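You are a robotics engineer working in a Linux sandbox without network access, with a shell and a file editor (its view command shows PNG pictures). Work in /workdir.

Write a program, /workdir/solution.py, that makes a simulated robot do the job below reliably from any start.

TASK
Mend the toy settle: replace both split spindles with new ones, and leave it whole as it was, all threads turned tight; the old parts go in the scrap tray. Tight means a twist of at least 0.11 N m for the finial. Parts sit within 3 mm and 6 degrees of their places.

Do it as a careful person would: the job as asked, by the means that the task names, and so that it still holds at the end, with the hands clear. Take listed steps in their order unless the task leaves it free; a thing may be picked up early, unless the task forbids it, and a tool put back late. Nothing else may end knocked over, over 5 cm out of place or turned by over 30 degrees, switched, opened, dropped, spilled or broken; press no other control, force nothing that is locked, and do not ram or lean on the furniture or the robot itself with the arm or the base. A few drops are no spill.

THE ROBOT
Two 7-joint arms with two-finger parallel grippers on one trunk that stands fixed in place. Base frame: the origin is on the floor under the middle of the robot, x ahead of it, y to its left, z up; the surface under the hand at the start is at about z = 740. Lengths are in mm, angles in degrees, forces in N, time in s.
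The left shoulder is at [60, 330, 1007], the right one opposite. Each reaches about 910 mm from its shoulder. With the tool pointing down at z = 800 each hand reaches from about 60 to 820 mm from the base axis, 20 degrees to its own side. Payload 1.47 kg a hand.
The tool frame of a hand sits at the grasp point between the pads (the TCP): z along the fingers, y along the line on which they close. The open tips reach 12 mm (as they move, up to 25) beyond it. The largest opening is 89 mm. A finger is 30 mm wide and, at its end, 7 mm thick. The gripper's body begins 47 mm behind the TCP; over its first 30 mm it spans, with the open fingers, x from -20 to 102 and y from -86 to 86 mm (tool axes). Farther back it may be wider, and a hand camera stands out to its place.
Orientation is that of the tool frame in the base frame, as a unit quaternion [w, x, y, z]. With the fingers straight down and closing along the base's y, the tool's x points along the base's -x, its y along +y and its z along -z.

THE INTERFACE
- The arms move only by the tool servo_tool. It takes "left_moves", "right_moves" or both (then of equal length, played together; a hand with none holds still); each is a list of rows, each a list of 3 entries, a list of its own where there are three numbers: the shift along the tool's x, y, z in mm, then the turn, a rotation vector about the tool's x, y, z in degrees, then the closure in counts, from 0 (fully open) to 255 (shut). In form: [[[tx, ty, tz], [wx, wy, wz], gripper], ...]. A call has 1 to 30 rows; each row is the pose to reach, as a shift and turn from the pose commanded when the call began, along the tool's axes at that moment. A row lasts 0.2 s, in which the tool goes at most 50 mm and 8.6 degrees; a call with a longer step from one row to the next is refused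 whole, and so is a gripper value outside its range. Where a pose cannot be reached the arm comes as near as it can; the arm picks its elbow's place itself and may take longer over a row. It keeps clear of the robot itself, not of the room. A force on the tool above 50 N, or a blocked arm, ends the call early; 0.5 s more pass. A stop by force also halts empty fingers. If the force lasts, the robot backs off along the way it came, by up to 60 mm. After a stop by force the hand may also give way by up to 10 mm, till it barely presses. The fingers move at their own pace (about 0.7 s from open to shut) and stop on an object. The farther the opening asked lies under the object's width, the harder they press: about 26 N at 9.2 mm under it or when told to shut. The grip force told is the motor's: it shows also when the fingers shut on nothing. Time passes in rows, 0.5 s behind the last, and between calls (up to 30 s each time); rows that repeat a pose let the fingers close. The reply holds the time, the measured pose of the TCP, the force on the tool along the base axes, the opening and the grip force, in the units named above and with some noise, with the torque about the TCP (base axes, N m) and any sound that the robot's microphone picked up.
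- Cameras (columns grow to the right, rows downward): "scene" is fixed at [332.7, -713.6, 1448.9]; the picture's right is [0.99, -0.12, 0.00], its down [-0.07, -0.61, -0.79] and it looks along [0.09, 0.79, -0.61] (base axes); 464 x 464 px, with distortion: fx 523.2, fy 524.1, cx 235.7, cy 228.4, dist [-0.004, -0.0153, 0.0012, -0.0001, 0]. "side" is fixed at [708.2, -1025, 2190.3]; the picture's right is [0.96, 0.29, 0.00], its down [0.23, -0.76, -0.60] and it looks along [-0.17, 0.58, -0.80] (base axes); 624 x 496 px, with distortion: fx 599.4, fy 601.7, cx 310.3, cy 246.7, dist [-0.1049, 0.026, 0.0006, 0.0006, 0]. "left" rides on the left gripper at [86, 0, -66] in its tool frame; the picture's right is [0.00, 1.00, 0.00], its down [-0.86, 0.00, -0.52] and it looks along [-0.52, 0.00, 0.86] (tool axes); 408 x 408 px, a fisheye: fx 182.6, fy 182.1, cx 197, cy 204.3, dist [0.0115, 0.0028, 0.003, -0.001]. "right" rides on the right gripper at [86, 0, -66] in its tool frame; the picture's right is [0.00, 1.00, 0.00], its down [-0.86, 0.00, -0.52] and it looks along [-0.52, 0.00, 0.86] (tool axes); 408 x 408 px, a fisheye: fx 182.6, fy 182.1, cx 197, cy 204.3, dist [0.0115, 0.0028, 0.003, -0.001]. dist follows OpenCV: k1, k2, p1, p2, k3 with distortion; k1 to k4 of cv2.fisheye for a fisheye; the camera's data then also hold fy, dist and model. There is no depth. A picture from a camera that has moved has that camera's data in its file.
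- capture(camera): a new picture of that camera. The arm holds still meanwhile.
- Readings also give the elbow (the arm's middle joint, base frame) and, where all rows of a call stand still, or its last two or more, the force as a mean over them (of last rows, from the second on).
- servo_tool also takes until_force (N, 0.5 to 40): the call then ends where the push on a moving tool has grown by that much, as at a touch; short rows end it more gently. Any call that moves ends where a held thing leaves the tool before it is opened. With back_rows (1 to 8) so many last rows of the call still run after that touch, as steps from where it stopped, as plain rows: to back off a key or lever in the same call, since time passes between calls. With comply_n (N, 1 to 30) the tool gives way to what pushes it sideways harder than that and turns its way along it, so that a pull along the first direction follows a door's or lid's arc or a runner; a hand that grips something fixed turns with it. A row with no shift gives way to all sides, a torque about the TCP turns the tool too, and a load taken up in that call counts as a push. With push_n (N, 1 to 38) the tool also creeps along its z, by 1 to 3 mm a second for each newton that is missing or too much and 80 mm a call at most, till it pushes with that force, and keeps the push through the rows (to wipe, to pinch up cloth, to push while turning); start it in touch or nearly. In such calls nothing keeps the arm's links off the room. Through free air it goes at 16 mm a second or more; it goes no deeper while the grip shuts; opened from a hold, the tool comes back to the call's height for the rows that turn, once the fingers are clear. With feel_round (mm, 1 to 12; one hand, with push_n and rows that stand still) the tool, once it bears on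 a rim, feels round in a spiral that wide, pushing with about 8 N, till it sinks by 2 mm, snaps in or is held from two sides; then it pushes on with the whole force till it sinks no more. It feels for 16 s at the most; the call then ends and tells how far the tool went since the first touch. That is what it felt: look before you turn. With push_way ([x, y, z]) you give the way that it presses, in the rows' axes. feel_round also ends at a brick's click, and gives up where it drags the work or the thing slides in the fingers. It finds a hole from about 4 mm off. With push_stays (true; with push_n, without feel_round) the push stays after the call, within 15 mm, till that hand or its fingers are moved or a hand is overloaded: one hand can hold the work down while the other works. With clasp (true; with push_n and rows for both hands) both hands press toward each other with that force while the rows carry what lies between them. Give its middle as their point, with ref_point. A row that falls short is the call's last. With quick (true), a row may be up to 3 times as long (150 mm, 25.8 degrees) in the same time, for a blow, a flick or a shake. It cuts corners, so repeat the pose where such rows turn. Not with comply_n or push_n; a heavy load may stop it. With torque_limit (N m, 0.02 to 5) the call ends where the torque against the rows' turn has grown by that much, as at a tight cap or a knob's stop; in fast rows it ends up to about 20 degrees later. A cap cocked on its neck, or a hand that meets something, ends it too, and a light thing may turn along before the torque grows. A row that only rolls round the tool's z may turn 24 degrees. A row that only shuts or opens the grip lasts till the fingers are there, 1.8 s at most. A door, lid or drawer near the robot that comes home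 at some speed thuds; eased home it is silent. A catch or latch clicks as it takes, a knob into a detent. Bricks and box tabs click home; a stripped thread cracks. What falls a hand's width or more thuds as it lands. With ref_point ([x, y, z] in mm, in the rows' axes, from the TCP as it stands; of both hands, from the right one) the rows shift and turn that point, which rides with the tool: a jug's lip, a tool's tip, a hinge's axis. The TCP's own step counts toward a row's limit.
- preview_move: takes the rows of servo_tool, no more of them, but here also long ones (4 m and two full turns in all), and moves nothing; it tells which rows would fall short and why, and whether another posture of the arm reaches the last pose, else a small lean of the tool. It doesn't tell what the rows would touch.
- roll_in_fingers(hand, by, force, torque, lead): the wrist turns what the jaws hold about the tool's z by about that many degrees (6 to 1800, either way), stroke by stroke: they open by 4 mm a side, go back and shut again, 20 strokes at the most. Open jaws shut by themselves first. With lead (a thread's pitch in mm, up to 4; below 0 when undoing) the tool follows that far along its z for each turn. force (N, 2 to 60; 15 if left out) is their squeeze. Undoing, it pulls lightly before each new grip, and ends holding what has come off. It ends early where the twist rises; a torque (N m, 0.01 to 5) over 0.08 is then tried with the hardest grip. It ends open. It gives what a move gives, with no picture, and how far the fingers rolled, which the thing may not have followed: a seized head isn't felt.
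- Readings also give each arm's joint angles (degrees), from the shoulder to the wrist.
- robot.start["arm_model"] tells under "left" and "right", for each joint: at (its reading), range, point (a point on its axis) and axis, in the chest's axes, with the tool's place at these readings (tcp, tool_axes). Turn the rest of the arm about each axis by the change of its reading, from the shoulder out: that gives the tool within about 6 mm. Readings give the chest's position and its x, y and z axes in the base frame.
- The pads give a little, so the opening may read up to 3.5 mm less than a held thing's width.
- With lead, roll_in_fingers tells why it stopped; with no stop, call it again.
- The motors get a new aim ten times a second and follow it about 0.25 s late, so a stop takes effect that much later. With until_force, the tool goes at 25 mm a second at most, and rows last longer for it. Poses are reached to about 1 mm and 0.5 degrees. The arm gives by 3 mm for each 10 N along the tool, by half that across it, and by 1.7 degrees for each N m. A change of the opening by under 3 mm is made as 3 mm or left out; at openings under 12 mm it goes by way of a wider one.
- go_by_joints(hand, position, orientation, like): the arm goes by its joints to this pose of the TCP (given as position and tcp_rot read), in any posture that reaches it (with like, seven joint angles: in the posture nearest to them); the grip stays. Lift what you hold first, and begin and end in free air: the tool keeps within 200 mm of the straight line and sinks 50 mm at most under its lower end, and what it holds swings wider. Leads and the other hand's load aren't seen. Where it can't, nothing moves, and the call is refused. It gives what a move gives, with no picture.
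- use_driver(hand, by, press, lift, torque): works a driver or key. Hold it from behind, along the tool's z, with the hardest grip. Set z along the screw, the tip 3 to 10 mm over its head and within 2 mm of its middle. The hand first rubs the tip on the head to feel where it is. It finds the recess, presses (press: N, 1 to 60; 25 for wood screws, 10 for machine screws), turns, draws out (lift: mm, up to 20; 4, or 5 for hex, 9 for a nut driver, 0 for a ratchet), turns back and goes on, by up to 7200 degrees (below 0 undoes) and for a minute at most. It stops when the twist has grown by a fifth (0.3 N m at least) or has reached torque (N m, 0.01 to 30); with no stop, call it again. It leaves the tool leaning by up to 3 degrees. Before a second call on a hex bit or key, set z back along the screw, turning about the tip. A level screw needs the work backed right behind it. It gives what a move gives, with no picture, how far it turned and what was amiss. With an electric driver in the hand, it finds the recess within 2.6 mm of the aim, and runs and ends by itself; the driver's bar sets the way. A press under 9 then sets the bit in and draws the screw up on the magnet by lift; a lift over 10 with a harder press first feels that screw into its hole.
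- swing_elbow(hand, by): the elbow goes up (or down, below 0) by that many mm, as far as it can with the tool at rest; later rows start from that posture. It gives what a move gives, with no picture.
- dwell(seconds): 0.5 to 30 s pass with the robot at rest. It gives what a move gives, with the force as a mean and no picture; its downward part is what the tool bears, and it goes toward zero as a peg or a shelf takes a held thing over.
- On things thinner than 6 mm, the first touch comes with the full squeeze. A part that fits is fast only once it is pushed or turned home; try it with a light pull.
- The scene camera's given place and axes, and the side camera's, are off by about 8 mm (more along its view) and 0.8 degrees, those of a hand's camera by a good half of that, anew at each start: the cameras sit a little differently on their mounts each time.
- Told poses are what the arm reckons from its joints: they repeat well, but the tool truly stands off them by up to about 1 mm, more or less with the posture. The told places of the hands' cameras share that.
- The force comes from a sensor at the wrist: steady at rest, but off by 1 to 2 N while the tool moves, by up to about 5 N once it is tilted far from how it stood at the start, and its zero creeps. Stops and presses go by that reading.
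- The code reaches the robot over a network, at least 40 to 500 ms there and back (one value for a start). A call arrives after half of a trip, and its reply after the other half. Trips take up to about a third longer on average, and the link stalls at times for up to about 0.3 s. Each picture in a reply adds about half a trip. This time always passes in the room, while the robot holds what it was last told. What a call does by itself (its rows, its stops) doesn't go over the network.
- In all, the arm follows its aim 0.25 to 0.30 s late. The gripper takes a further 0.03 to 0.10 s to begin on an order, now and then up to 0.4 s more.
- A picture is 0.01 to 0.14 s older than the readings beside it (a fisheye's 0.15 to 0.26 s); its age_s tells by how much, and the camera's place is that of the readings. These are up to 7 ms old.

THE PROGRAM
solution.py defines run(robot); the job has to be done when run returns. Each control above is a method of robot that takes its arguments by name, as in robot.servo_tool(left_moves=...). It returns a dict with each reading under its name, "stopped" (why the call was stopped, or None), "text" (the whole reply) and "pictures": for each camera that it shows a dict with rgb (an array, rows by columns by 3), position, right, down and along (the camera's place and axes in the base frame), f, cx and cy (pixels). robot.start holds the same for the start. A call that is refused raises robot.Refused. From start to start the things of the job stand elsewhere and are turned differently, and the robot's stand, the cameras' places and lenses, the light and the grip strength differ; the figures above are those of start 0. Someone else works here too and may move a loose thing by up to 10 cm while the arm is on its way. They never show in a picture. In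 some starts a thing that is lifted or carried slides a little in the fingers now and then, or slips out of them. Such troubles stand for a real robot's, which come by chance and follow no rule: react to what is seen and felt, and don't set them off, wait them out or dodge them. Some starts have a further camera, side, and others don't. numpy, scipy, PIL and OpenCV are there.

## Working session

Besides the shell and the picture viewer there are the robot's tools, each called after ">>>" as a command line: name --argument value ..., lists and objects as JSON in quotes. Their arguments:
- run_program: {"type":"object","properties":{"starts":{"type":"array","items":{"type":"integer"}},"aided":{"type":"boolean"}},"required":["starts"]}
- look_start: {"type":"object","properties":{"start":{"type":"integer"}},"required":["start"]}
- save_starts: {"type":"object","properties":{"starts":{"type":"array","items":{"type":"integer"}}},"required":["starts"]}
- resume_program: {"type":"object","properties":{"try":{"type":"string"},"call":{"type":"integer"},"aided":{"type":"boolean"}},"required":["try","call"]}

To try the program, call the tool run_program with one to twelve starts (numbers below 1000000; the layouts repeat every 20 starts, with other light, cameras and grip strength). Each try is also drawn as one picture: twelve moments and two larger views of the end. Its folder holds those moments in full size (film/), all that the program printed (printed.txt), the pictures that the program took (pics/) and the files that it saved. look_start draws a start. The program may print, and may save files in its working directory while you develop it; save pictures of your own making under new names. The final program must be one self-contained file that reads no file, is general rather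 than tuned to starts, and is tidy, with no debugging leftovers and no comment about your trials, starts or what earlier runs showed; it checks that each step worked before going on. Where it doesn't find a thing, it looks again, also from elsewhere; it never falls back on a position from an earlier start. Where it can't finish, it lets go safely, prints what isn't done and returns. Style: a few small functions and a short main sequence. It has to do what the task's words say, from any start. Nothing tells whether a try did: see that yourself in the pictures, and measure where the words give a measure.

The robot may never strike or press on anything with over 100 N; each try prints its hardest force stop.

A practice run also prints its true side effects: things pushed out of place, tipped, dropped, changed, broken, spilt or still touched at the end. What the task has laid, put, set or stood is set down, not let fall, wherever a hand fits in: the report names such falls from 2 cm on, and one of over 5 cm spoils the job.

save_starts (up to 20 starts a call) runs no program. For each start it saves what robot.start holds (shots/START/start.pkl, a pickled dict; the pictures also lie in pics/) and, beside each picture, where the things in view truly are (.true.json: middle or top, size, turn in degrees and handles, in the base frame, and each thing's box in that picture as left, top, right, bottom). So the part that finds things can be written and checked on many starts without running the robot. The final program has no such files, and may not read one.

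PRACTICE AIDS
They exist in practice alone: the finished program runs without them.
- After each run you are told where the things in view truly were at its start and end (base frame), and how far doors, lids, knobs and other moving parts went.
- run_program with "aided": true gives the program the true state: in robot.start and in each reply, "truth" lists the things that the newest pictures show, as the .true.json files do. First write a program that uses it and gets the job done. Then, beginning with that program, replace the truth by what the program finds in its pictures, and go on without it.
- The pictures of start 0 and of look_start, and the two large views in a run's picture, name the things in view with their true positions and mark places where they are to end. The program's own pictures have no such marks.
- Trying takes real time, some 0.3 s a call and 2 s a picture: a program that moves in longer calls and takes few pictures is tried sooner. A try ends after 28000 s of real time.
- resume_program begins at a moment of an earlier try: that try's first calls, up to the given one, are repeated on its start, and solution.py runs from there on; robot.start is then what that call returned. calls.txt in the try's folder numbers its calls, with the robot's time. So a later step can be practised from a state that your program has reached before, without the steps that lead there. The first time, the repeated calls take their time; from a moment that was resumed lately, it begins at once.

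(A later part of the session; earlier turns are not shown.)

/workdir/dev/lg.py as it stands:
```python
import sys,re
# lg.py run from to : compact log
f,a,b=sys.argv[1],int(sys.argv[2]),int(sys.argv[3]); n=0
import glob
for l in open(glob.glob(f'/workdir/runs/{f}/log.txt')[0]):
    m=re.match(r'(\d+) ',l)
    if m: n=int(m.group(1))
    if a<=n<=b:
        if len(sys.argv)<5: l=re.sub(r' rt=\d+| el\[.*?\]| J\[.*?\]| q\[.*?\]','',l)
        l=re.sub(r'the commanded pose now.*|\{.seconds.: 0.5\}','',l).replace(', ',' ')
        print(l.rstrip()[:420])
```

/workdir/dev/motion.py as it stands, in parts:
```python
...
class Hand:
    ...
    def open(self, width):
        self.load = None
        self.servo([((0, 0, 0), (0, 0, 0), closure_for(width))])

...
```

>>> run_program --starts '[8,10,18,19,0,1,22,23,24,25,26,29]' --aided true

```text
start 8: the program ran to its end; ended at 460 s after 325 calls; force stops 0; side effects: none; picture: runs/016_start8/film.png
truly, at the start (base frame, mm): toy settle seat middle [510.0, 40.0, 841.0], turned -90.0 degrees; cream spindle middle [546.0, 112.0, 867.0], turned -90.0 degrees; cream spindle middle [590.0, 295.0, 805.0], turned -90.0 degrees; cream spindle middle [546.0, 40.0, 867.0], turned -90.0 degrees; cream spindle middle [546.0, 4.0, 867.0], turned -90.0 degrees; cream spindle middle [590.0, 245.0, 805.0], turned -90.0 degrees; crest rail middle [546.0, 40.0, 928.0], turned -90.0 degrees; finial middle [546.0, 148.0, 950.0], turned -90.0 degrees; finial middle [546.0, -68.0, 950.0], turned -90.0 degrees; split spindle middle [546.0, 76.0, 867.0], turned -90.0 degrees; split spindle middle [546.0, -32.0, 867.0], turned -90.0 degrees; scrap top [674.0, -229.0, 745.0], turned -103.0 degrees; stubby wax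 brush middle [415.0, -300.0, 783.0], turned -90.0 degrees
truly, at the end (base frame, mm): toy settle seat middle [510.0, 40.0, 841.0], turned -89.0 degrees; cream spindle middle [546.0, 113.0, 867.0], turned -89.0 degrees; cream spindle middle [547.0, -31.0, 867.0], turned 60.0 degrees; cream spindle middle [546.0, 41.0, 867.0], turned -89.0 degrees; cream spindle middle [547.0, 5.0, 867.0], turned -89.0 degrees; cream spindle middle [546.0, 77.0, 867.0], turned 61.0 degrees; crest rail middle [360.0, 199.0, 760.0], turned -90.0 degrees; finial middle [477.0, 131.0, 844.0], turned 67.0 degrees; finial middle [478.0, -51.0, 844.0], turned 84.0 degrees; split spindle middle [673.0, -217.0, 753.0], turned -104.0 degrees; split spindle middle [667.0, -245.0, 753.0], turned -103.0 degrees; scrap top [674.0, -229.0, 745.0], turned -103.0 degrees; spindle block middle [590.0, 270.0, 753.0], turned -90.0 degrees; stubby wax brush middle [415.0, -300.0, 783.0], turned -90.0 degrees; folded teal t-shirt middle [460.0, 477.0, 750.0], turned -91.0 degrees; folded teal t-shirt middle [461.0, 485.0, 771.0], turned -89.0 degrees
   (trouble t=430.1 call 292: the rail has moved in attempt.take_rail.confirm)
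   (trouble t=443.5 call 306: the rail has moved in attempt.take_rail.confirm)
   (trouble t=457.0 call 320: the rail has moved in attempt.take_rail.confirm)
not finished: the rail has moved
t 459.4 calls 325 real 580

start 10: the program ran to its end; ended at 260 s after 151 calls; force stops 0; side effects: none; picture: runs/016_start10/film.png
truly, at the start (base frame, mm): toy settle seat middle [410.0, 40.0, 841.0], turned -90.0 degrees; cream spindle middle [446.0, 112.0, 867.0], turned -90.0 degrees; cream spindle middle [490.0, 295.0, 805.0], turned -90.0 degrees; cream spindle middle [446.0, 40.0, 867.0], turned -90.0 degrees; cream spindle middle [446.0, 4.0, 867.0], turned -90.0 degrees; cream spindle middle [490.0, 245.0, 805.0], turned -90.0 degrees; crest rail middle [446.0, 40.0, 928.0], turned -90.0 degrees; finial middle [446.0, 148.0, 950.0], turned -90.0 degrees; finial middle [446.0, -68.0, 950.0], turned -90.0 degrees; split spindle middle [446.0, 76.0, 867.0], turned -90.0 degrees; split spindle middle [446.0, -32.0, 867.0], turned -90.0 degrees; scrap top [498.0, -206.0, 745.0], turned -94.0 degrees; stubby wax brush middle [315.0, -300.0, 783.0], turned -90.0 degrees
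truly, at the end (base frame, mm): toy settle seat middle [410.0, 40.0, 841.0], turned -90.0 degrees; cream spindle middle [446.0, 112.0, 867.0], turned -90.0 degrees; cream spindle middle [490.0, 295.0, 805.0], turned -90.0 degrees; cream spindle middle [446.0, 40.0, 867.0], turned -90.0 degrees; cream spindle middle [446.0, 4.0, 867.0], turned -90.0 degrees; cream spindle middle [490.0, 245.0, 805.0], turned -90.0 degrees; crest rail middle [262.0, 201.0, 760.0], turned -90.0 degrees; finial middle [378.0, 132.0, 844.0], turned 80.0 degrees; finial middle [377.0, -51.0, 844.0], turned 100.0 degrees; split spindle middle [446.0, 76.0, 867.0], turned -90.0 degrees; split spindle middle [447.0, -32.0, 867.0], turned -90.0 degrees; scrap top [498.0, -206.0, 745.0], turned -94.0 degrees; stubby wax brush middle [315.0, -300.0, 783.0], turned -90.0 degrees; brown wax pot middle [355.0, -360.0, 766.0], turned -90.0 degrees; scrap tray middle [498.0, -206.0, 755.0], turned -94.0 degrees; white wax pot middle [355.0, -440.0, 766.0], turned -90.0 degrees
   (trouble t=256.3 call 146: the left hand was stopped on its way: stopped in row 3 (left hand): the arm was blocked (forearm on something outside); the commanded pose is now the measured one in stand_by.travel.go)
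not finished: the left hand was stopped on its way: stopped in row 3 (left hand): the arm was blocked (forearm on something outside); the commanded pose is now the measured one
t 259.0 calls 151 real 408

start 18: the program ran to its end; ended at 263 s after 142 calls; force stops 0; side effects: ws rail is still touched; picture: runs/016_start18/film.png
truly, at the start (base frame, mm): toy settle seat middle [410.0, 90.0, 841.0], turned -90.0 degrees; cream spindle middle [446.0, 162.0, 867.0], turned -90.0 degrees; cream spindle middle [513.0, 346.0, 805.0], turned -91.0 degrees; cream spindle middle [446.0, 90.0, 867.0], turned -90.0 degrees; cream spindle middle [446.0, 54.0, 867.0], turned -90.0 degrees; cream spindle middle [512.0, 296.0, 805.0], turned -91.0 degrees; crest rail middle [446.0, 90.0, 928.0], turned -90.0 degrees; finial middle [446.0, 198.0, 950.0], turned -90.0 degrees; finial middle [446.0, -18.0, 950.0], turned -90.0 degrees; split spindle middle [446.0, 126.0, 867.0], turned -90.0 degrees; split spindle middle [446.0, 18.0, 867.0], turned -90.0 degrees; scrap top [498.0, -167.0, 745.0], turned -94.0 degrees; spindle block middle [513.0, 321.0, 753.0], turned -91.0 degrees; stubby wax brush middle [315.0, -250.0, 783.0], turned -90.0 degrees; wooden clothes peg middle [575.0, 408.0, 748.0], turned -88.0 degrees; leaflet middle [713.0, 140.0, 873.0], turned -85.0 degrees
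truly, at the end (base frame, mm): toy settle seat middle [412.0, 89.0, 841.0], turned -90.0 degrees; cream spindle middle [448.0, 161.0, 867.0], turned -90.0 degrees; cream spindle middle [513.0, 346.0, 805.0], turned -91.0 degrees; cream spindle middle [448.0, 89.0, 867.0], turned -90.0 degrees; cream spindle middle [448.0, 53.0, 867.0], turned -90.0 degrees; cream spindle middle [512.0, 296.0, 805.0], turned -91.0 degrees; crest rail middle [272.0, 242.0, 987.0], turned -91.0 degrees; finial middle [381.0, 180.0, 844.0], turned 64.0 degrees; finial middle [379.0, -3.0, 844.0], turned 85.0 degrees; split spindle middle [448.0, 125.0, 867.0], turned -90.0 degrees; split spindle middle [448.0, 17.0, 867.0], turned -90.0 degrees; scrap top [498.0, -167.0, 745.0], turned -94.0 degrees; stubby wax brush middle [315.0, -250.0, 783.0], turned -90.0 degrees; brown wax pot middle [355.0, -310.0, 766.0], turned -90.0 degrees; scrap tray middle [498.0, -167.0, 755.0], turned -94.0 degrees; white wax pot middle [355.0, -390.0, 766.0], turned -90.0 degrees
   (trouble t=258.5 call 137: the left hand was stopped on its way: stopped in row 6 (left hand): the arm was blocked (forearm on something outside); the commanded pose is now the measured one in set_down.travel.go)
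not finished: the left hand was stopped on its way: stopped in row 6 (left hand): the arm was blocked (forearm on something outside); the commanded pose is now the measured one
t 261.5 calls 142 real 414

start 19: the program ran to its end; ended at 234 s after 150 calls; force stops 0; side effects: none; picture: runs/016_start19/film.png
truly, at the start (base frame, mm): toy settle seat middle [410.0, 40.0, 841.0], turned -90.0 degrees; cream spindle middle [446.0, 112.0, 867.0], turned -90.0 degrees; cream spindle middle [515.0, 293.0, 805.0], turned -83.0 degrees; cream spindle middle [446.0, 40.0, 867.0], turned -90.0 degrees; cream spindle middle [446.0, 4.0, 867.0], turned -90.0 degrees; cream spindle middle [522.0, 243.0, 805.0], turned -83.0 degrees; crest rail middle [446.0, 40.0, 928.0], turned -90.0 degrees; finial middle [446.0, 148.0, 950.0], turned -90.0 degrees; finial middle [446.0, -68.0, 950.0], turned -90.0 degrees; split spindle middle [446.0, 76.0, 867.0], turned -90.0 degrees; split spindle middle [446.0, -32.0, 867.0], turned -90.0 degrees; scrap top [495.0, -228.0, 745.0], turned -84.0 degrees; stubby wax brush middle [315.0, -300.0, 783.0], turned -90.0 degrees; spindle block middle [519.0, 268.0, 753.0], turned -83.0 degrees
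truly, at the end (base frame, mm): toy settle seat middle [410.0, 40.0, 841.0], turned -90.0 degrees; cream spindle middle [446.0, 112.0, 867.0], turned -90.0 degrees; cream spindle middle [515.0, 293.0, 805.0], turned -83.0 degrees; cream spindle middle [446.0, 40.0, 867.0], turned -90.0 degrees; cream spindle middle [446.0, 4.0, 867.0], turned -90.0 degrees; cream spindle middle [522.0, 243.0, 805.0], turned -83.0 degrees; crest rail middle [260.0, 197.0, 760.0], turned -90.0 degrees; finial middle [378.0, 132.0, 844.0], turned 71.0 degrees; finial middle [377.0, -52.0, 844.0], turned 92.0 degrees; split spindle middle [446.0, 76.0, 867.0], turned -90.0 degrees; split spindle middle [447.0, -32.0, 867.0], turned -90.0 degrees; scrap top [495.0, -228.0, 745.0], turned -84.0 degrees; stubby wax brush middle [315.0, -300.0, 783.0], turned -90.0 degrees; brown wax pot middle [355.0, -360.0, 766.0], turned -90.0 degrees; scrap tray middle [495.0, -228.0, 755.0], turned -84.0 degrees; white wax pot middle [355.0, -440.0, 766.0], turned -90.0 degrees
   (trouble t=231.7 call 145: the left hand was stopped on its way: stopped in row 3 (left hand): the arm was blocked; the commanded pose is now the measured one in stand_by.travel.go)
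not finished: the left hand was stopped on its way: stopped in row 3 (left hand): the arm was blocked; the commanded pose is now the measured one
t 233.9 calls 150 real 380

start 0: the program ran to its end; ended at 436 s after 285 calls; force stops 0; side effects: none; picture: runs/016_start0/film.png
truly, at the start (base frame, mm): toy settle seat middle [410.0, 40.0, 841.0], turned -90.0 degrees; cream spindle middle [446.0, 112.0, 867.0], turned -90.0 degrees; cream spindle middle [490.0, 295.0, 805.0], turned -90.0 degrees; cream spindle middle [446.0, 40.0, 867.0], turned -90.0 degrees; cream spindle middle [446.0, 4.0, 867.0], turned -90.0 degrees; cream spindle middle [490.0, 245.0, 805.0], turned -90.0 degrees; crest rail middle [446.0, 40.0, 928.0], turned -90.0 degrees; finial middle [446.0, 148.0, 950.0], turned -90.0 degrees; finial middle [446.0, -68.0, 950.0], turned -90.0 degrees; split spindle middle [446.0, 76.0, 867.0], turned -90.0 degrees; split spindle middle [446.0, -32.0, 867.0], turned -90.0 degrees; scrap top [517.0, -221.0, 745.0], turned -75.0 degrees; stubby wax brush middle [315.0, -300.0, 783.0], turned -90.0 degrees; spindle block middle [490.0, 270.0, 753.0], turned -90.0 degrees; scrap tray middle [517.0, -221.0, 755.0], turned -75.0 degrees
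truly, at the end (base frame, mm): toy settle seat middle [412.0, 40.0, 841.0], turned -90.0 degrees; cream spindle middle [447.0, 112.0, 867.0], turned -90.0 degrees; cream spindle middle [448.0, -32.0, 867.0], turned 61.0 degrees; cream spindle middle [448.0, 40.0, 867.0], turned -90.0 degrees; cream spindle middle [448.0, 4.0, 867.0], turned -90.0 degrees; cream spindle middle [447.0, 76.0, 867.0], turned 60.0 degrees; crest rail middle [262.0, 200.0, 760.0], turned -90.0 degrees; finial middle [380.0, 131.0, 844.0], turned 71.0 degrees; finial middle [380.0, -52.0, 844.0], turned 92.0 degrees; split spindle middle [508.0, -207.0, 753.0], turned -75.0 degrees; split spindle middle [516.0, -237.0, 753.0], turned -75.0 degrees; scrap top [517.0, -221.0, 745.0], turned -75.0 degrees; stubby wax brush middle [315.0, -300.0, 783.0], turned -90.0 degrees; brown wax pot middle [355.0, -360.0, 766.0], turned -90.0 degrees; spindle block middle [490.0, 270.0, 753.0], turned -90.0 degrees; white wax pot middle [355.0, -440.0, 766.0], turned -90.0 degrees
   (trouble t=432.9 call 280: the left hand was stopped on its way: stopped in row 5 (left hand): the arm was blocked (forearm on something outside); the commanded pose is now the measured one in hover.travel.go)
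not finished: the left hand was stopped on its way: stopped in row 5 (left hand): the arm was blocked (forearm on something outside); the commanded pose is now the measured one
t 435.4 calls 285 real 599

start 1: the program ran to its end; ended at 238 s after 151 calls; force stops 0; side effects: none; picture: runs/016_start1/film.png
truly, at the start (base frame, mm): toy settle seat middle [410.0, 40.0, 841.0], turned -90.0 degrees; cream spindle middle [446.0, 112.0, 867.0], turned -90.0 degrees; cream spindle middle [511.0, 286.0, 805.0], turned -84.0 degrees; cream spindle middle [446.0, 40.0, 867.0], turned -90.0 degrees; cream spindle middle [446.0, 4.0, 867.0], turned -90.0 degrees; cream spindle middle [516.0, 236.0, 805.0], turned -84.0 degrees; crest rail middle [446.0, 40.0, 928.0], turned -90.0 degrees; finial middle [446.0, 148.0, 950.0], turned -90.0 degrees; finial middle [446.0, -68.0, 950.0], turned -90.0 degrees; split spindle middle [446.0, 76.0, 867.0], turned -90.0 degrees; split spindle middle [446.0, -32.0, 867.0], turned -90.0 degrees; scrap top [517.0, -249.0, 745.0], turned -101.0 degrees; stubby wax brush middle [315.0, -300.0, 783.0], turned -90.0 degrees
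truly, at the end (base frame, mm): toy settle seat middle [411.0, 39.0, 841.0], turned -90.0 degrees; cream spindle middle [447.0, 111.0, 867.0], turned -90.0 degrees; cream spindle middle [511.0, 286.0, 805.0], turned -84.0 degrees; cream spindle middle [447.0, 39.0, 867.0], turned -90.0 degrees; cream spindle middle [447.0, 3.0, 867.0], turned -90.0 degrees; cream spindle middle [516.0, 236.0, 805.0], turned -84.0 degrees; crest rail middle [262.0, 200.0, 760.0], turned -90.0 degrees; finial middle [379.0, 130.0, 844.0], turned 71.0 degrees; finial middle [378.0, -53.0, 844.0], turned 91.0 degrees; split spindle middle [447.0, 75.0, 867.0], turned -90.0 degrees; split spindle middle [447.0, -33.0, 867.0], turned -90.0 degrees; scrap top [517.0, -249.0, 745.0], turned -101.0 degrees; stubby wax brush middle [315.0, -300.0, 783.0], turned -90.0 degrees; brown wax pot middle [355.0, -360.0, 766.0], turned -90.0 degrees; scrap tray middle [517.0, -249.0, 755.0], turned -101.0 degrees; white wax pot middle [355.0, -440.0, 766.0], turned -90.0 degrees
   (trouble t=235.7 call 146: the left hand was stopped on its way: stopped in row 3 (left hand): the arm was blocked (forearm on something outside); the commanded pose is now the measured one in stand_by.travel.go)
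not finished: the left hand was stopped on its way: stopped in row 3 (left hand): the arm was blocked (forearm on something outside); the commanded pose is now the measured one
t 238.0 calls 151 real 357

start 22: the program ran to its end; ended at 724 s after 460 calls; force stops 0; side effects: none; picture: runs/016_start22/film.png
truly, at the start (base frame, mm): toy settle seat middle [410.0, 40.0, 841.0], turned -90.0 degrees; cream spindle middle [446.0, 112.0, 867.0], turned -90.0 degrees; cream spindle middle [511.0, 289.0, 805.0], turned -88.0 degrees; cream spindle middle [446.0, 40.0, 867.0], turned -90.0 degrees; cream spindle middle [446.0, 4.0, 867.0], turned -90.0 degrees; cream spindle middle [513.0, 239.0, 805.0], turned -88.0 degrees; crest rail middle [446.0, 40.0, 928.0], turned -90.0 degrees; finial middle [446.0, 148.0, 950.0], turned -90.0 degrees; finial middle [446.0, -68.0, 950.0], turned -90.0 degrees; split spindle middle [446.0, 76.0, 867.0], turned -90.0 degrees; split spindle middle [446.0, -32.0, 867.0], turned -90.0 degrees; scrap top [540.0, -211.0, 745.0], turned -98.0 degrees; stubby wax brush middle [315.0, -300.0, 783.0], turned -90.0 degrees; brown wax pot middle [355.0, -360.0, 766.0], turned -90.0 degrees
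truly, at the end (base frame, mm): toy settle seat middle [410.0, 37.0, 841.0], turned -91.0 degrees; cream spindle middle [448.0, 108.0, 867.0], turned -92.0 degrees; cream spindle middle [444.0, -36.0, 867.0], turned 58.0 degrees; cream spindle middle [446.0, 37.0, 867.0], turned -91.0 degrees; cream spindle middle [445.0, 1.0, 867.0], turned -91.0 degrees; cream spindle middle [447.0, 73.0, 867.0], turned 58.0 degrees; crest rail middle [445.0, 36.0, 928.0], turned -91.0 degrees; finial middle [449.0, 145.0, 950.0], turned -18.0 degrees; finial middle [443.0, -71.0, 950.0], turned -4.0 degrees; split spindle middle [540.0, -195.0, 753.0], turned -97.0 degrees; split spindle middle [534.0, -231.0, 753.0], turned -99.0 degrees; scrap top [540.0, -211.0, 745.0], turned -98.0 degrees; stubby wax brush middle [315.0, -300.0, 783.0], turned -90.0 degrees; brown wax pot middle [355.0, -360.0, 766.0], turned -90.0 degrees; spindle block middle [512.0, 264.0, 753.0], turned -88.0 degrees; white wax pot middle [355.0, -440.0, 766.0], turned -90.0 degrees
   (trouble t=361.5 call 236: the spindle block has moved in attempt.take_new_spindle.confirm)
turned 2165.3209530657123
turned 2166.6353128938717
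done
t 723.6 calls 460 real 881

start 23: the program ran to its end; ended at 239 s after 142 calls; force stops 0; side effects: ws rail is still touched; picture: runs/016_start23/film.png
truly, at the start (base frame, mm): toy settle seat middle [410.0, 40.0, 841.0], turned -90.0 degrees; cream spindle middle [446.0, 112.0, 867.0], turned -90.0 degrees; cream spindle middle [523.0, 281.0, 805.0], turned -84.0 degrees; cream spindle middle [446.0, 40.0, 867.0], turned -90.0 degrees; cream spindle middle [446.0, 4.0, 867.0], turned -90.0 degrees; cream spindle middle [528.0, 232.0, 805.0], turned -84.0 degrees; crest rail middle [446.0, 40.0, 928.0], turned -90.0 degrees; finial middle [446.0, 148.0, 950.0], turned -90.0 degrees; finial middle [446.0, -68.0, 950.0], turned -90.0 degrees; split spindle middle [446.0, 76.0, 867.0], turned -90.0 degrees; split spindle middle [446.0, -32.0, 867.0], turned -90.0 degrees; scrap top [575.0, -246.0, 745.0], turned -70.0 degrees; stubby wax brush middle [315.0, -300.0, 783.0], turned -90.0 degrees; brown wax pot middle [355.0, -360.0, 766.0], turned -90.0 degrees
truly, at the end (base frame, mm): toy settle seat middle [411.0, 40.0, 841.0], turned -90.0 degrees; cream spindle middle [447.0, 111.0, 867.0], turned -90.0 degrees; cream spindle middle [523.0, 281.0, 805.0], turned -84.0 degrees; cream spindle middle [447.0, 40.0, 867.0], turned -90.0 degrees; cream spindle middle [447.0, 4.0, 867.0], turned -90.0 degrees; cream spindle middle [528.0, 232.0, 805.0], turned -84.0 degrees; crest rail middle [269.0, 194.0, 989.0], turned -90.0 degrees; finial middle [378.0, 131.0, 844.0], turned 69.0 degrees; finial middle [377.0, -52.0, 844.0], turned 90.0 degrees; split spindle middle [447.0, 76.0, 867.0], turned -90.0 degrees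; split spindle middle [447.0, -32.0, 867.0], turned -90.0 degrees; scrap top [575.0, -246.0, 745.0], turned -70.0 degrees; stubby wax brush middle [315.0, -300.0, 783.0], turned -90.0 degrees; brown wax pot middle [355.0, -360.0, 766.0], turned -90.0 degrees; white wax pot middle [355.0, -440.0, 766.0], turned -90.0 degrees; wax pot lid middle [270.0, -360.0, 746.0], turned -90.0 degrees
   (trouble t=235.4 call 137: the left hand was stopped on its way: stopped in row 6 (left hand): the arm was blocked (forearm on something outside); the commanded pose is now the measured one in set_down.travel.go)
not finished: the left hand was stopped on its way: stopped in row 6 (left hand): the arm was blocked (forearm on something outside); the commanded pose is now the measured one
t 237.9 calls 142 real 354

start 24: the program ran to its end; ended at 87 s after 68 calls; force stops 0; side effects: none; picture: runs/016_start24/film.png
truly, at the start (base frame, mm): toy settle seat middle [460.0, 40.0, 841.0], turned -90.0 degrees; cream spindle middle [496.0, 112.0, 867.0], turned -90.0 degrees; cream spindle middle [560.0, 299.0, 805.0], turned -81.0 degrees; cream spindle middle [496.0, 40.0, 867.0], turned -90.0 degrees; cream spindle middle [496.0, 4.0, 867.0], turned -90.0 degrees; cream spindle middle [568.0, 250.0, 805.0], turned -81.0 degrees; crest rail middle [496.0, 40.0, 928.0], turned -90.0 degrees; finial middle [496.0, 148.0, 950.0], turned -90.0 degrees; finial middle [496.0, -68.0, 950.0], turned -90.0 degrees; split spindle middle [496.0, 76.0, 867.0], turned -90.0 degrees; split spindle middle [496.0, -32.0, 867.0], turned -90.0 degrees; scrap top [614.0, -244.0, 745.0], turned -97.0 degrees; stubby wax brush middle [365.0, -300.0, 783.0], turned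 -90.0 degrees
truly, at the end (base frame, mm): toy settle seat middle [460.0, 40.0, 841.0], turned -90.0 degrees; cream spindle middle [496.0, 112.0, 867.0], turned -90.0 degrees; cream spindle middle [560.0, 299.0, 805.0], turned -81.0 degrees; cream spindle middle [496.0, 40.0, 867.0], turned -90.0 degrees; cream spindle middle [496.0, 4.0, 867.0], turned -90.0 degrees; cream spindle middle [568.0, 250.0, 805.0], turned -81.0 degrees; crest rail middle [496.0, 40.0, 928.0], turned -90.0 degrees; finial middle [496.0, 148.0, 950.0], turned -90.0 degrees; finial middle [496.0, -68.0, 950.0], turned -90.0 degrees; split spindle middle [496.0, 76.0, 867.0], turned -90.0 degrees; split spindle middle [496.0, -32.0, 867.0], turned -90.0 degrees; scrap top [614.0, -244.0, 745.0], turned -97.0 degrees; spindle block middle [564.0, 274.0, 753.0], turned -81.0 degrees; wooden clothes peg middle [625.0, 358.0, 748.0], turned -88.0 degrees; wooden clothes peg middle [625.0, 405.0, 748.0], turned -93.0 degrees; folded teal t-shirt middle [411.0, 485.0, 771.0], turned -89.0 degrees
   (trouble t=81.1 call 63: the right camera's pictures of the settle do not agree in survey.calibrate)
not finished: the right camera's pictures of the settle do not agree
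t 85.2 calls 68 real 99

start 25: the program ran to its end; ended at 243 s after 151 calls; force stops 0; side effects: none; picture: runs/016_start25/film.png
truly, at the start (base frame, mm): toy settle seat middle [410.0, 40.0, 841.0], turned -90.0 degrees; cream spindle middle [446.0, 112.0, 867.0], turned -90.0 degrees; cream spindle middle [528.0, 280.0, 805.0], turned -93.0 degrees; cream spindle middle [446.0, 40.0, 867.0], turned -90.0 degrees; cream spindle middle [446.0, 4.0, 867.0], turned -90.0 degrees; cream spindle middle [525.0, 230.0, 805.0], turned -93.0 degrees; crest rail middle [446.0, 40.0, 928.0], turned -90.0 degrees; finial middle [446.0, 148.0, 950.0], turned -90.0 degrees; finial middle [446.0, -68.0, 950.0], turned -90.0 degrees; split spindle middle [446.0, 76.0, 867.0], turned -90.0 degrees; split spindle middle [446.0, -32.0, 867.0], turned -90.0 degrees; scrap top [491.0, -232.0, 745.0], turned -88.0 degrees; spindle block middle [527.0, 255.0, 753.0], turned -93.0 degrees; stubby wax brush middle [315.0, -300.0, 783.0], turned -90.0 degrees
truly, at the end (base frame, mm): toy settle seat middle [410.0, 40.0, 841.0], turned -90.0 degrees; cream spindle middle [446.0, 112.0, 867.0], turned -90.0 degrees; cream spindle middle [528.0, 280.0, 805.0], turned -93.0 degrees; cream spindle middle [446.0, 40.0, 867.0], turned -90.0 degrees; cream spindle middle [446.0, 5.0, 867.0], turned -90.0 degrees; cream spindle middle [525.0, 230.0, 805.0], turned -93.0 degrees; crest rail middle [261.0, 200.0, 760.0], turned -90.0 degrees; finial middle [378.0, 132.0, 844.0], turned 75.0 degrees; finial middle [378.0, -51.0, 844.0], turned 91.0 degrees; split spindle middle [446.0, 76.0, 867.0], turned -90.0 degrees; split spindle middle [447.0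, -31.0, 867.0], turned -90.0 degrees; scrap top [491.0, -232.0, 745.0], turned -88.0 degrees; stubby wax brush middle [315.0, -300.0, 783.0], turned -90.0 degrees; brown wax pot middle [355.0, -360.0, 766.0], turned -90.0 degrees; scrap tray middle [491.0, -232.0, 755.0], turned -88.0 degrees; white wax pot middle [355.0, -440.0, 766.0], turned -90.0 degrees
   (trouble t=240.4 call 146: the left hand was stopped on its way: stopped in row 3 (left hand): the arm was blocked (forearm on something outside); the commanded pose is now the measured one in stand_by.travel.go)
not finished: the left hand was stopped on its way: stopped in row 3 (left hand): the arm was blocked (forearm on something outside); the commanded pose is now the measured one
t 242.6 calls 151 real 377

start 26: the program ran to its end; ended at 420 s after 280 calls; force stops 0; side effects: none; picture: runs/016_start26/film.png
truly, at the start (base frame, mm): toy settle seat middle [410.0, 90.0, 841.0], turned -90.0 degrees; cream spindle middle [446.0, 162.0, 867.0], turned -90.0 degrees; cream spindle middle [497.0, 344.0, 805.0], turned -88.0 degrees; cream spindle middle [446.0, 90.0, 867.0], turned -90.0 degrees; cream spindle middle [446.0, 54.0, 867.0], turned -90.0 degrees; cream spindle middle [498.0, 294.0, 805.0], turned -88.0 degrees; crest rail middle [446.0, 90.0, 928.0], turned -90.0 degrees; finial middle [446.0, 198.0, 950.0], turned -90.0 degrees; finial middle [446.0, -18.0, 950.0], turned -90.0 degrees; split spindle middle [446.0, 126.0, 867.0], turned -90.0 degrees; split spindle middle [446.0, 18.0, 867.0], turned -90.0 degrees; scrap top [532.0, -157.0, 745.0], turned -77.0 degrees
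truly, at the end (base frame, mm): toy settle seat middle [411.0, 89.0, 841.0], turned -90.0 degrees; cream spindle middle [447.0, 161.0, 867.0], turned -90.0 degrees; cream spindle middle [447.0, 17.0, 867.0], turned 60.0 degrees; cream spindle middle [447.0, 89.0, 867.0], turned -90.0 degrees; cream spindle middle [447.0, 53.0, 867.0], turned -90.0 degrees; cream spindle middle [447.0, 125.0, 867.0], turned 60.0 degrees; crest rail middle [261.0, 250.0, 760.0], turned -90.0 degrees; finial middle [378.0, 180.0, 844.0], turned 66.0 degrees; finial middle [377.0, -4.0, 844.0], turned 87.0 degrees; split spindle middle [524.0, -141.0, 753.0], turned -77.0 degrees; split spindle middle [530.0, -169.0, 752.0], turned -78.0 degrees; scrap top [532.0, -157.0, 745.0], turned -77.0 degrees; stubby wax brush middle [315.0, -250.0, 783.0], turned -90.0 degrees; brown wax pot middle [355.0, -310.0, 766.0], turned -90.0 degrees; white wax pot middle [355.0, -390.0, 766.0], turned -90.0 degrees; scrap tray middle [532.0, -157.0, 755.0], turned -77.0 degrees
   (trouble t=417.8 call 275: the left hand was stopped on its way: stopped in row 5 (left hand): the arm was blocked; the commanded pose is now the measured one in hover.travel.go)
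not finished: the left hand was stopped on its way: stopped in row 5 (left hand): the arm was blocked; the commanded pose is now the measured one
t 420.2 calls 280 real 527

start 29: the program ran to its end; ended at 447 s after 280 calls; force stops 0; side effects: none; picture: runs/016_start29/film.png
truly, at the start (base frame, mm): toy settle seat middle [410.0, 40.0, 841.0], turned -90.0 degrees; cream spindle middle [446.0, 112.0, 867.0], turned -90.0 degrees; cream spindle middle [490.0, 295.0, 805.0], turned -90.0 degrees; cream spindle middle [446.0, 40.0, 867.0], turned -90.0 degrees; cream spindle middle [446.0, 4.0, 867.0], turned -90.0 degrees; cream spindle middle [490.0, 245.0, 805.0], turned -90.0 degrees; crest rail middle [446.0, 40.0, 928.0], turned -90.0 degrees; finial middle [446.0, 148.0, 950.0], turned -90.0 degrees; finial middle [446.0, -68.0, 950.0], turned -90.0 degrees; split spindle middle [446.0, 76.0, 867.0], turned -90.0 degrees; split spindle middle [446.0, -32.0, 867.0], turned -90.0 degrees; scrap top [515.0, -221.0, 745.0], turned -94.0 degrees; stubby wax brush middle [315.0, -300.0, 783.0], turned -90.0 degrees; spindle block middle [490.0, 270.0, 753.0], turned -90.0 degrees
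truly, at the end (base frame, mm): toy settle seat middle [411.0, 39.0, 841.0], turned -90.0 degrees; cream spindle middle [446.0, 111.0, 867.0], turned -90.0 degrees; cream spindle middle [447.0, -33.0, 867.0], turned 60.0 degrees; cream spindle middle [447.0, 39.0, 867.0], turned -90.0 degrees; cream spindle middle [447.0, 4.0, 867.0], turned -90.0 degrees; cream spindle middle [447.0, 76.0, 867.0], turned 45.0 degrees; crest rail middle [258.0, 198.0, 760.0], turned -90.0 degrees; finial middle [378.0, 130.0, 844.0], turned 72.0 degrees; finial middle [378.0, -52.0, 844.0], turned 92.0 degrees; split spindle middle [512.0, -204.0, 753.0], turned -95.0 degrees; split spindle middle [508.0, -240.0, 753.0], turned -95.0 degrees; scrap top [515.0, -221.0, 745.0], turned -94.0 degrees; stubby wax brush middle [315.0, -300.0, 783.0], turned -90.0 degrees; brown wax pot middle [355.0, -360.0, 766.0], turned -90.0 degrees; spindle block middle [490.0, 270.0, 753.0], turned -90.0 degrees; white wax pot middle [355.0, -440.0, 766.0], turned -90.0 degrees
   (trouble t=443.8 call 275: the left hand was stopped on its way: stopped in row 6 (left hand): the arm was blocked (forearm on something outside); the commanded pose is now the measured one in hover.travel.go)
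not finished: the left hand was stopped on its way: stopped in row 6 (left hand): the arm was blocked (forearm on something outside); the commanded pose is now the measured one
t 446.4 calls 280 real 562
```

```bash
cd /workdir; python3 dev/lg.py 016_start10 134 147 1 | cut -c1-330; echo; python3 dev/lg.py 016_start18 134 138 1| cut -c1-330; echo;  python3 dev/lg.py 016_start29 270 276 1| cut -c1-330; python3 - <<'E'
import re,glob,numpy as np
for pat in ('015*','016*'):
  E={'l':[],'r':[]}
  for f in glob.glob(f'/workdir/runs/{pat}/log.txt'):
    for l in open(f):
        m=re.search(r' ([lr]) \[(.*?)\] q.* el\[(.*?)\]',l)
        if m: E[m[1]].append(eval(m[3]))
        if m and 'blocked' in l: print(f[14:25],m[2],'el',m[3],l[l.index('J['):][:130].strip())
  for k in E: print(pat,k,np.min(E[k],0),np.max(E[k],0))
E
```

```text
134 servo  t=236.9 rt=370 l [445.9 40.3 941.9] q[0.0 0.708 -0.706 0.0] F[0.2 0.4 -0.2] T[-0.11 0.01 0.02] w23.9/28.1 el[116.0 285.1 1295.9] J[43.3 3.9 -6.5 116.6 0.5 59.6 -53.4]
135 servo {'until_force': 5} t=239.7 rt=376 l [446.3 40.2 991.9] q[0.0 0.708 -0.706 0.0] F[-0.1 0.2 -1.5] T[-0.03 0.0 -0.01] w23.9/27.6 el[108.1 293.1 1298.3] J[42.9 1.7 -6.1 110.8 0.2 67.5 -53.2]
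      T crest  [447 41 978] -90 0
136 servo  t=240.7 rt=378 l [446.1 40.6 1003.6] q[0.0 0.708 -0.706 -0.001] F[0.0 0.3 -1.7] T[-0.05 0.01 0.01] w23.9/27.8 el[107.1 294.1 1299.0] J[42.8 1.3 -6.0 109.3 0.1 69.5 -53.2]
      T crest  [446 41 990] -90 0; scrap  [498 -206 755] -94 0
137 servo  t=242.8 rt=382 l [261.3 201.5 1003.4] q[-0.001 0.708 -0.706 -0.001] F[0.1 0.2 -1.6] T[-0.04 0.02 0.0] w23.9/27.8 el[-74.9 464.1 1236.2] J[42.8 -49.7 -7.4 149.9 -5.8 79.7 -50.9]
      T crest  [262 202 989] -90 0
138 servo  t=244.6 rt=386 l [260.6 201.0 799.2] q[0.0 0.708 -0.706 0.0] F[-0.1 0.2 -1.7] T[-0.04 0.01 -0.01] w23.9/27.4 el[-2.1 398.0 1290.0] J[41.0 -27.8 -11.3 174.4 -9.6 33.4 -50.9]
      T crest  [261 201 785] -90 0; spindl [490 270 753] -90 0
139 servo {'until_force': 3.0} t=248.3 rt=393 l [261.6 200.7 774.1] q[-0.001 0.708 -0.706 -0.001] F[-0.3 0.4 0.1] T[-0.13 0.03 -0.04] w23.9/28.3 el[29.1 371.9 1299.9] J[41.3 -19.8 -11.8 175.0 -9.6 24.8 -51.0] stopped in row 15 (left hand): the force on the tool changed by as much as was asked;
      T crest  [262 201 760] -90 0
140 servo  t=249.5 rt=394 l [261.7 200.7 774.0] q[-0.001 0.708 -0.706 -0.001] F[0.0 0.3 -0.4] T[-0.06 0.01 -0.01] w44.8/0.0 el[29.1 371.9 1299.9] J[41.3 -19.8 -11.8 175.0 -9.6 24.8 -51.0]
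141 servo  t=250.8 rt=396 l [261.1 201.4 884.1] q[0.001 -0.707 0.707 -0.001] F[0.3 0.4 -0.4] T[-0.07 0.06 0.0] w44.8/0.2 el[-61.7 448.0 1252.1] J[41.0 -44.8 -9.0 167.4 -7.6 57.1 -51.2]
142 dwell  t=252.0 rt=397 l [261.3 201.3 884.2] q[0.0 0.708 -0.706 -0.001] F[-0.2 0.5 -0.4] T[-0.09 -0.02 0.0] w44.8/0.1 el[-60.9 447.1 1252.0] J[41.1 -44.4 -9.1 167.2 -7.6 57.2 -51.2]
143 capture left snap_020_attempt.take_off_rail.find
      fit seen_in RAIL [261.9 201.0 740.0] [0.0 0.0 -0.2] 1.00
      fit seen_in RAIL [261.9 201.0 740.0] [0.0 0.0 -0.2] 1.00
144 servo  t=253.8 rt=400 l [261.1 201.2 1055.0] q[0.0 -0.707 0.707 -0.001] F[0.1 0.4 -0.7] T[-0.08 0.02 -0.01] w44.8/0.1 el[-73.9 458.1 1240.1] J[41.9 -48.5 -5.9 141.0 -4.4 87.3 -51.7]
      T scrap  [498 -206 755] -94 0
145 servo  t=254.9 rt=401 l [261.4 201.3 1060.1] q[0.0 -0.707 0.707 0.001] F[0.1 0.5 -0.3] T[-0.09 0.03 0.0] w44.8/0.1 el[-73.2 457.0 1241.0] J[41.9 -48.2 -5.8 140.0 -4.4 88.1 -51.8]
146 servo  t=256.3 rt=403 l [262.1 202.1 1059.5] q[0.0 -0.427 0.904 0.002] F[-0.1 0.1 -0.3] T[-0.04 0.01 -0.01] w44.8/0.1 el[-41.0 492.0 1235.0] J[54.5 -49.7 -13.7 139.8 -10.4 89.3 -83.7] the left forearm leant on something up to 16 N | stops so far: 1 | stopped in row 3 (left hand): the arm was blocked (forearm on something out
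!!! TROUBLE ('the left hand was stopped on its way: stopped in row 3 (left hand): the arm was blocked (forearm on something outside); the commanded pose is now the measured one',) in stand_by.travel.go
147 dwell  t=257.4 rt=404 l [262.1 202.0 1059.5] q[0.0 -0.427 0.904 0.002] F[-0.1 0.6 -0.5] T[-0.11 -0.01 0.0] w44.8/0.0 el[-39.9 492.1 1236.2] J[54.5 -49.7 -13.7 139.8 -10.4 89.3 -83.7] the left forearm leant on something up to 7 N | stops so far: 1

134 servo  t=252.2 rt=389 l [447.9 88.0 942.4] q[0.001 -0.703 0.711 0.001] F[-1.4 -0.7 0.5] T[0.13 -0.01 0.14] w24.1/28.2 el[103.0 305.9 1301.1] J[66.5 -0.9 -34.4 122.0 -0.7 58.9 -58.1]
      T finial [381 180 844] 64 0; toy se [412 89 842] -90 0
135 servo {'until_force': 5} t=255.2 rt=398 l [448.0 88.1 991.8] q[0.001 -0.702 0.712 0.001] F[0.3 -0.6 -1.5] T[0.07 0.02 0.01] w24.1/27.6 el[96.1 319.0 1302.1] J[66.0 -3.8 -33.2 116.3 -2.4 67.0 -57.0]
      T crest  [448 90 978] -91 0; scrap  [498 -167 755] -94 0; toy se [412 89 841] -90 0
136 servo  t=256.2 rt=400 l [447.6 88.5 1004.3] q[0.001 -0.702 0.712 0.002] F[-0.3 -1.0 -1.4] T[0.14 -0.06 0.01] w24.1/27.9 el[95.0 322.2 1303.2] J[65.9 -4.4 -32.8 114.8 -2.7 69.0 -56.8]
      T crest  [448 90 990] -91 0
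137 servo  t=258.5 rt=405 l [272.3 240.0 1002.4] q[0.003 -0.701 0.713 0.0] F[-0.3 -0.8 -1.2] T[0.11 -0.05 0.01] w24.1/27.4 el[-45.0 522.1 1208.8] J[56.0 -56.6 -22.3 150.4 -19.0 84.5 -45.9] the left forearm leant on something up to 32 N | stops so far: 1 | stopped in row 6 (left hand): the arm was blocked (forearm on something ou
      T crest  [273 241 988] -91 0
!!! TROUBLE ('the left hand was stopped on its way: stopped in row 6 (left hand): the arm was blocked (forearm on something outside); the commanded pose is now the measured one',) in set_down.travel.go
138 dwell  t=259.8 rt=407 l [272.0 240.2 1002.0] q[0.005 -0.7 0.714 0.001] F[-0.1 -0.9 -1.1] T[0.12 -0.04 0.02] w24.1/28.0 el[-45.9 522.1 1207.9] J[56.0 -56.7 -22.2 150.5 -19.1 84.6 -45.9] the left forearm leant on something up to 9 N | stops so far: 1
      T crest  [272 242 987] -91 0

270 servo  t=437.1 rt=554 l [447.0 75.3 1004.9] q[0.0 -0.507 0.862 0.0] F[0.3 0.5 -1.1] T[-0.05 0.02 0.0] w27.4/0.2 el[99.1 317.0 1302.0] J[74.4 -3.3 -40.1 113.5 -2.3 69.0 -83.9]
271 dwell  t=438.3 rt=554 l [447.1 75.3 1004.8] q[0.0 -0.507 0.862 0.0] F[0.3 0.5 -1.0] T[-0.06 0.02 0.0] w27.4/0.0 el[99.1 317.0 1302.0] J[74.4 -3.3 -40.2 113.5 -2.3 69.0 -83.9]
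272 capture left snap_045_fit_spindle
273 servo  t=439.7 rt=556 l [447.1 75.3 1004.8] q[0.0 -0.507 0.862 0.0] F[0.3 0.5 -0.9] T[-0.06 0.02 -0.01] w45.1/0.1 el[99.1 317.0 1302.0] J[74.4 -3.3 -40.2 113.5 -2.3 69.0 -83.9]
274 servo  t=441.0 rt=557 l [447.0 75.1 1004.8] q[0.0 0.712 -0.702 0.0] F[0.4 0.3 -1.2] T[-0.04 0.03 -0.01] w45.1/0.1 el[98.1 316.0 1302.0] J[72.2 -3.1 -38.0 113.4 -2.1 69.1 -54.2]
275 servo  t=443.8 rt=559 l [291.2 176.5 1003.7] q[-0.008 0.71 -0.704 0.002] F[0.4 0.2 -1.1] T[-0.01 0.04 -0.01] w45.1/0.0 el[-4.1 486.0 1252.0] J[61.3 -43.9 -20.5 145.0 -15.4 77.3 -39.9] the left forearm leant on something up to 34 N | stops so far: 1 | stopped in row 6 (left hand): the arm was blocked (forearm on something out
!!! TROUBLE ('the left hand was stopped on its way: stopped in row 6 (left hand): the arm was blocked (forearm on something outside); the commanded pose is now the measured one',) in hover.travel.go
276 dwell  t=444.9 rt=559 l [291.4 176.5 1003.8] q[-0.008 0.71 -0.704 0.002] F[0.4 0.1 -1.0] T[0.0 0.03 -0.01] w45.1/0.0 el[-4.1 486.0 1252.0] J[61.3 -43.8 -20.6 145.0 -15.4 77.3 -39.9] stops so far: 1
015* l [ -99.1   75.9 1151. ] [ 217.   492.  1305.2]
015* r [ -76. -579. 1024.] [ 329.1  -59.  1304.1]
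016_start18 272.3, 240.0, 1002.4 el -45.0, 522.1, 1208.8 J[56.0, -56.6, -22.3, 150.4, -19.0, 84.5, -45.9] the left forearm leant on something, up to 32 N | stops so far: 1 | stopped in ro
016_start26 267.2, 244.3, 1003.0 el -65.1, 512.0, 1207.0 J[51.1, -57.4, -19.1, 151.4, -16.5, 84.3, -48.1] the left forearm leant on something, up to 26 N | stops so far: 1 | stopped in ro
016_start10 262.1, 202.1, 1059.5 el -41.0, 492.0, 1235.0 J[54.5, -49.7, -13.7, 139.8, -10.4, 89.3, -83.7] the left forearm leant on something, up to 16 N | stops so far: 1 | stopped in ro
016_start25 260.9, 200.9, 1057.8 el -54.0, 476.0, 1240.1 J[49.2, -48.6, -10.1, 140.0, -7.8, 88.7, -75.1] the left forearm leant on something, up to 40 N | stops so far: 1 | stopped in row
016_start0/ 300.1, 174.6, 1003.5 el 19.9, 499.8, 1248.1 J[69.0, -44.7, -27.1, 143.9, -19.8, 77.8, -37.4] the left forearm leant on something, up to 49 N | stops so far: 1 | stopped in ro
016_start29 291.2, 176.5, 1003.7 el -4.1, 486.0, 1252.0 J[61.3, -43.9, -20.5, 145.0, -15.4, 77.3, -39.9] the left forearm leant on something, up to 34 N | stops so far: 1 | stopped in ro
016_start1/ 261.1, 198.9, 1059.3 el -37.1, 494.0, 1236.1 J[55.7, -49.6, -13.9, 139.7, -10.8, 89.2, -74.0] the left forearm leant on something, up to 18 N | stops so far: 1 | stopped in ro
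016_start23 268.2, 193.5, 1002.8 el -37.8, 490.9, 1237.0 J[54.5, -49.1, -15.2, 148.8, -12.2, 79.5, -44.0] the left forearm leant on something, up to 35 N | stops so far: 1 | stopped in ro
016_start19 261.2, 198.6, 1052.9 el -53.8, 477.1, 1239.0 J[49.3, -48.6, -10.0, 140.9, -7.9, 87.6, -83.1] the left forearm leant on something, up to 29 N | stops so far: 1 | stopped in row
016* l [-107.1   80.  1148.9] [ 209.9  524.1 1305.2]
016* r [ -43.  -508.1 1118.8] [ 305.1  -63.9 1305.1]
```

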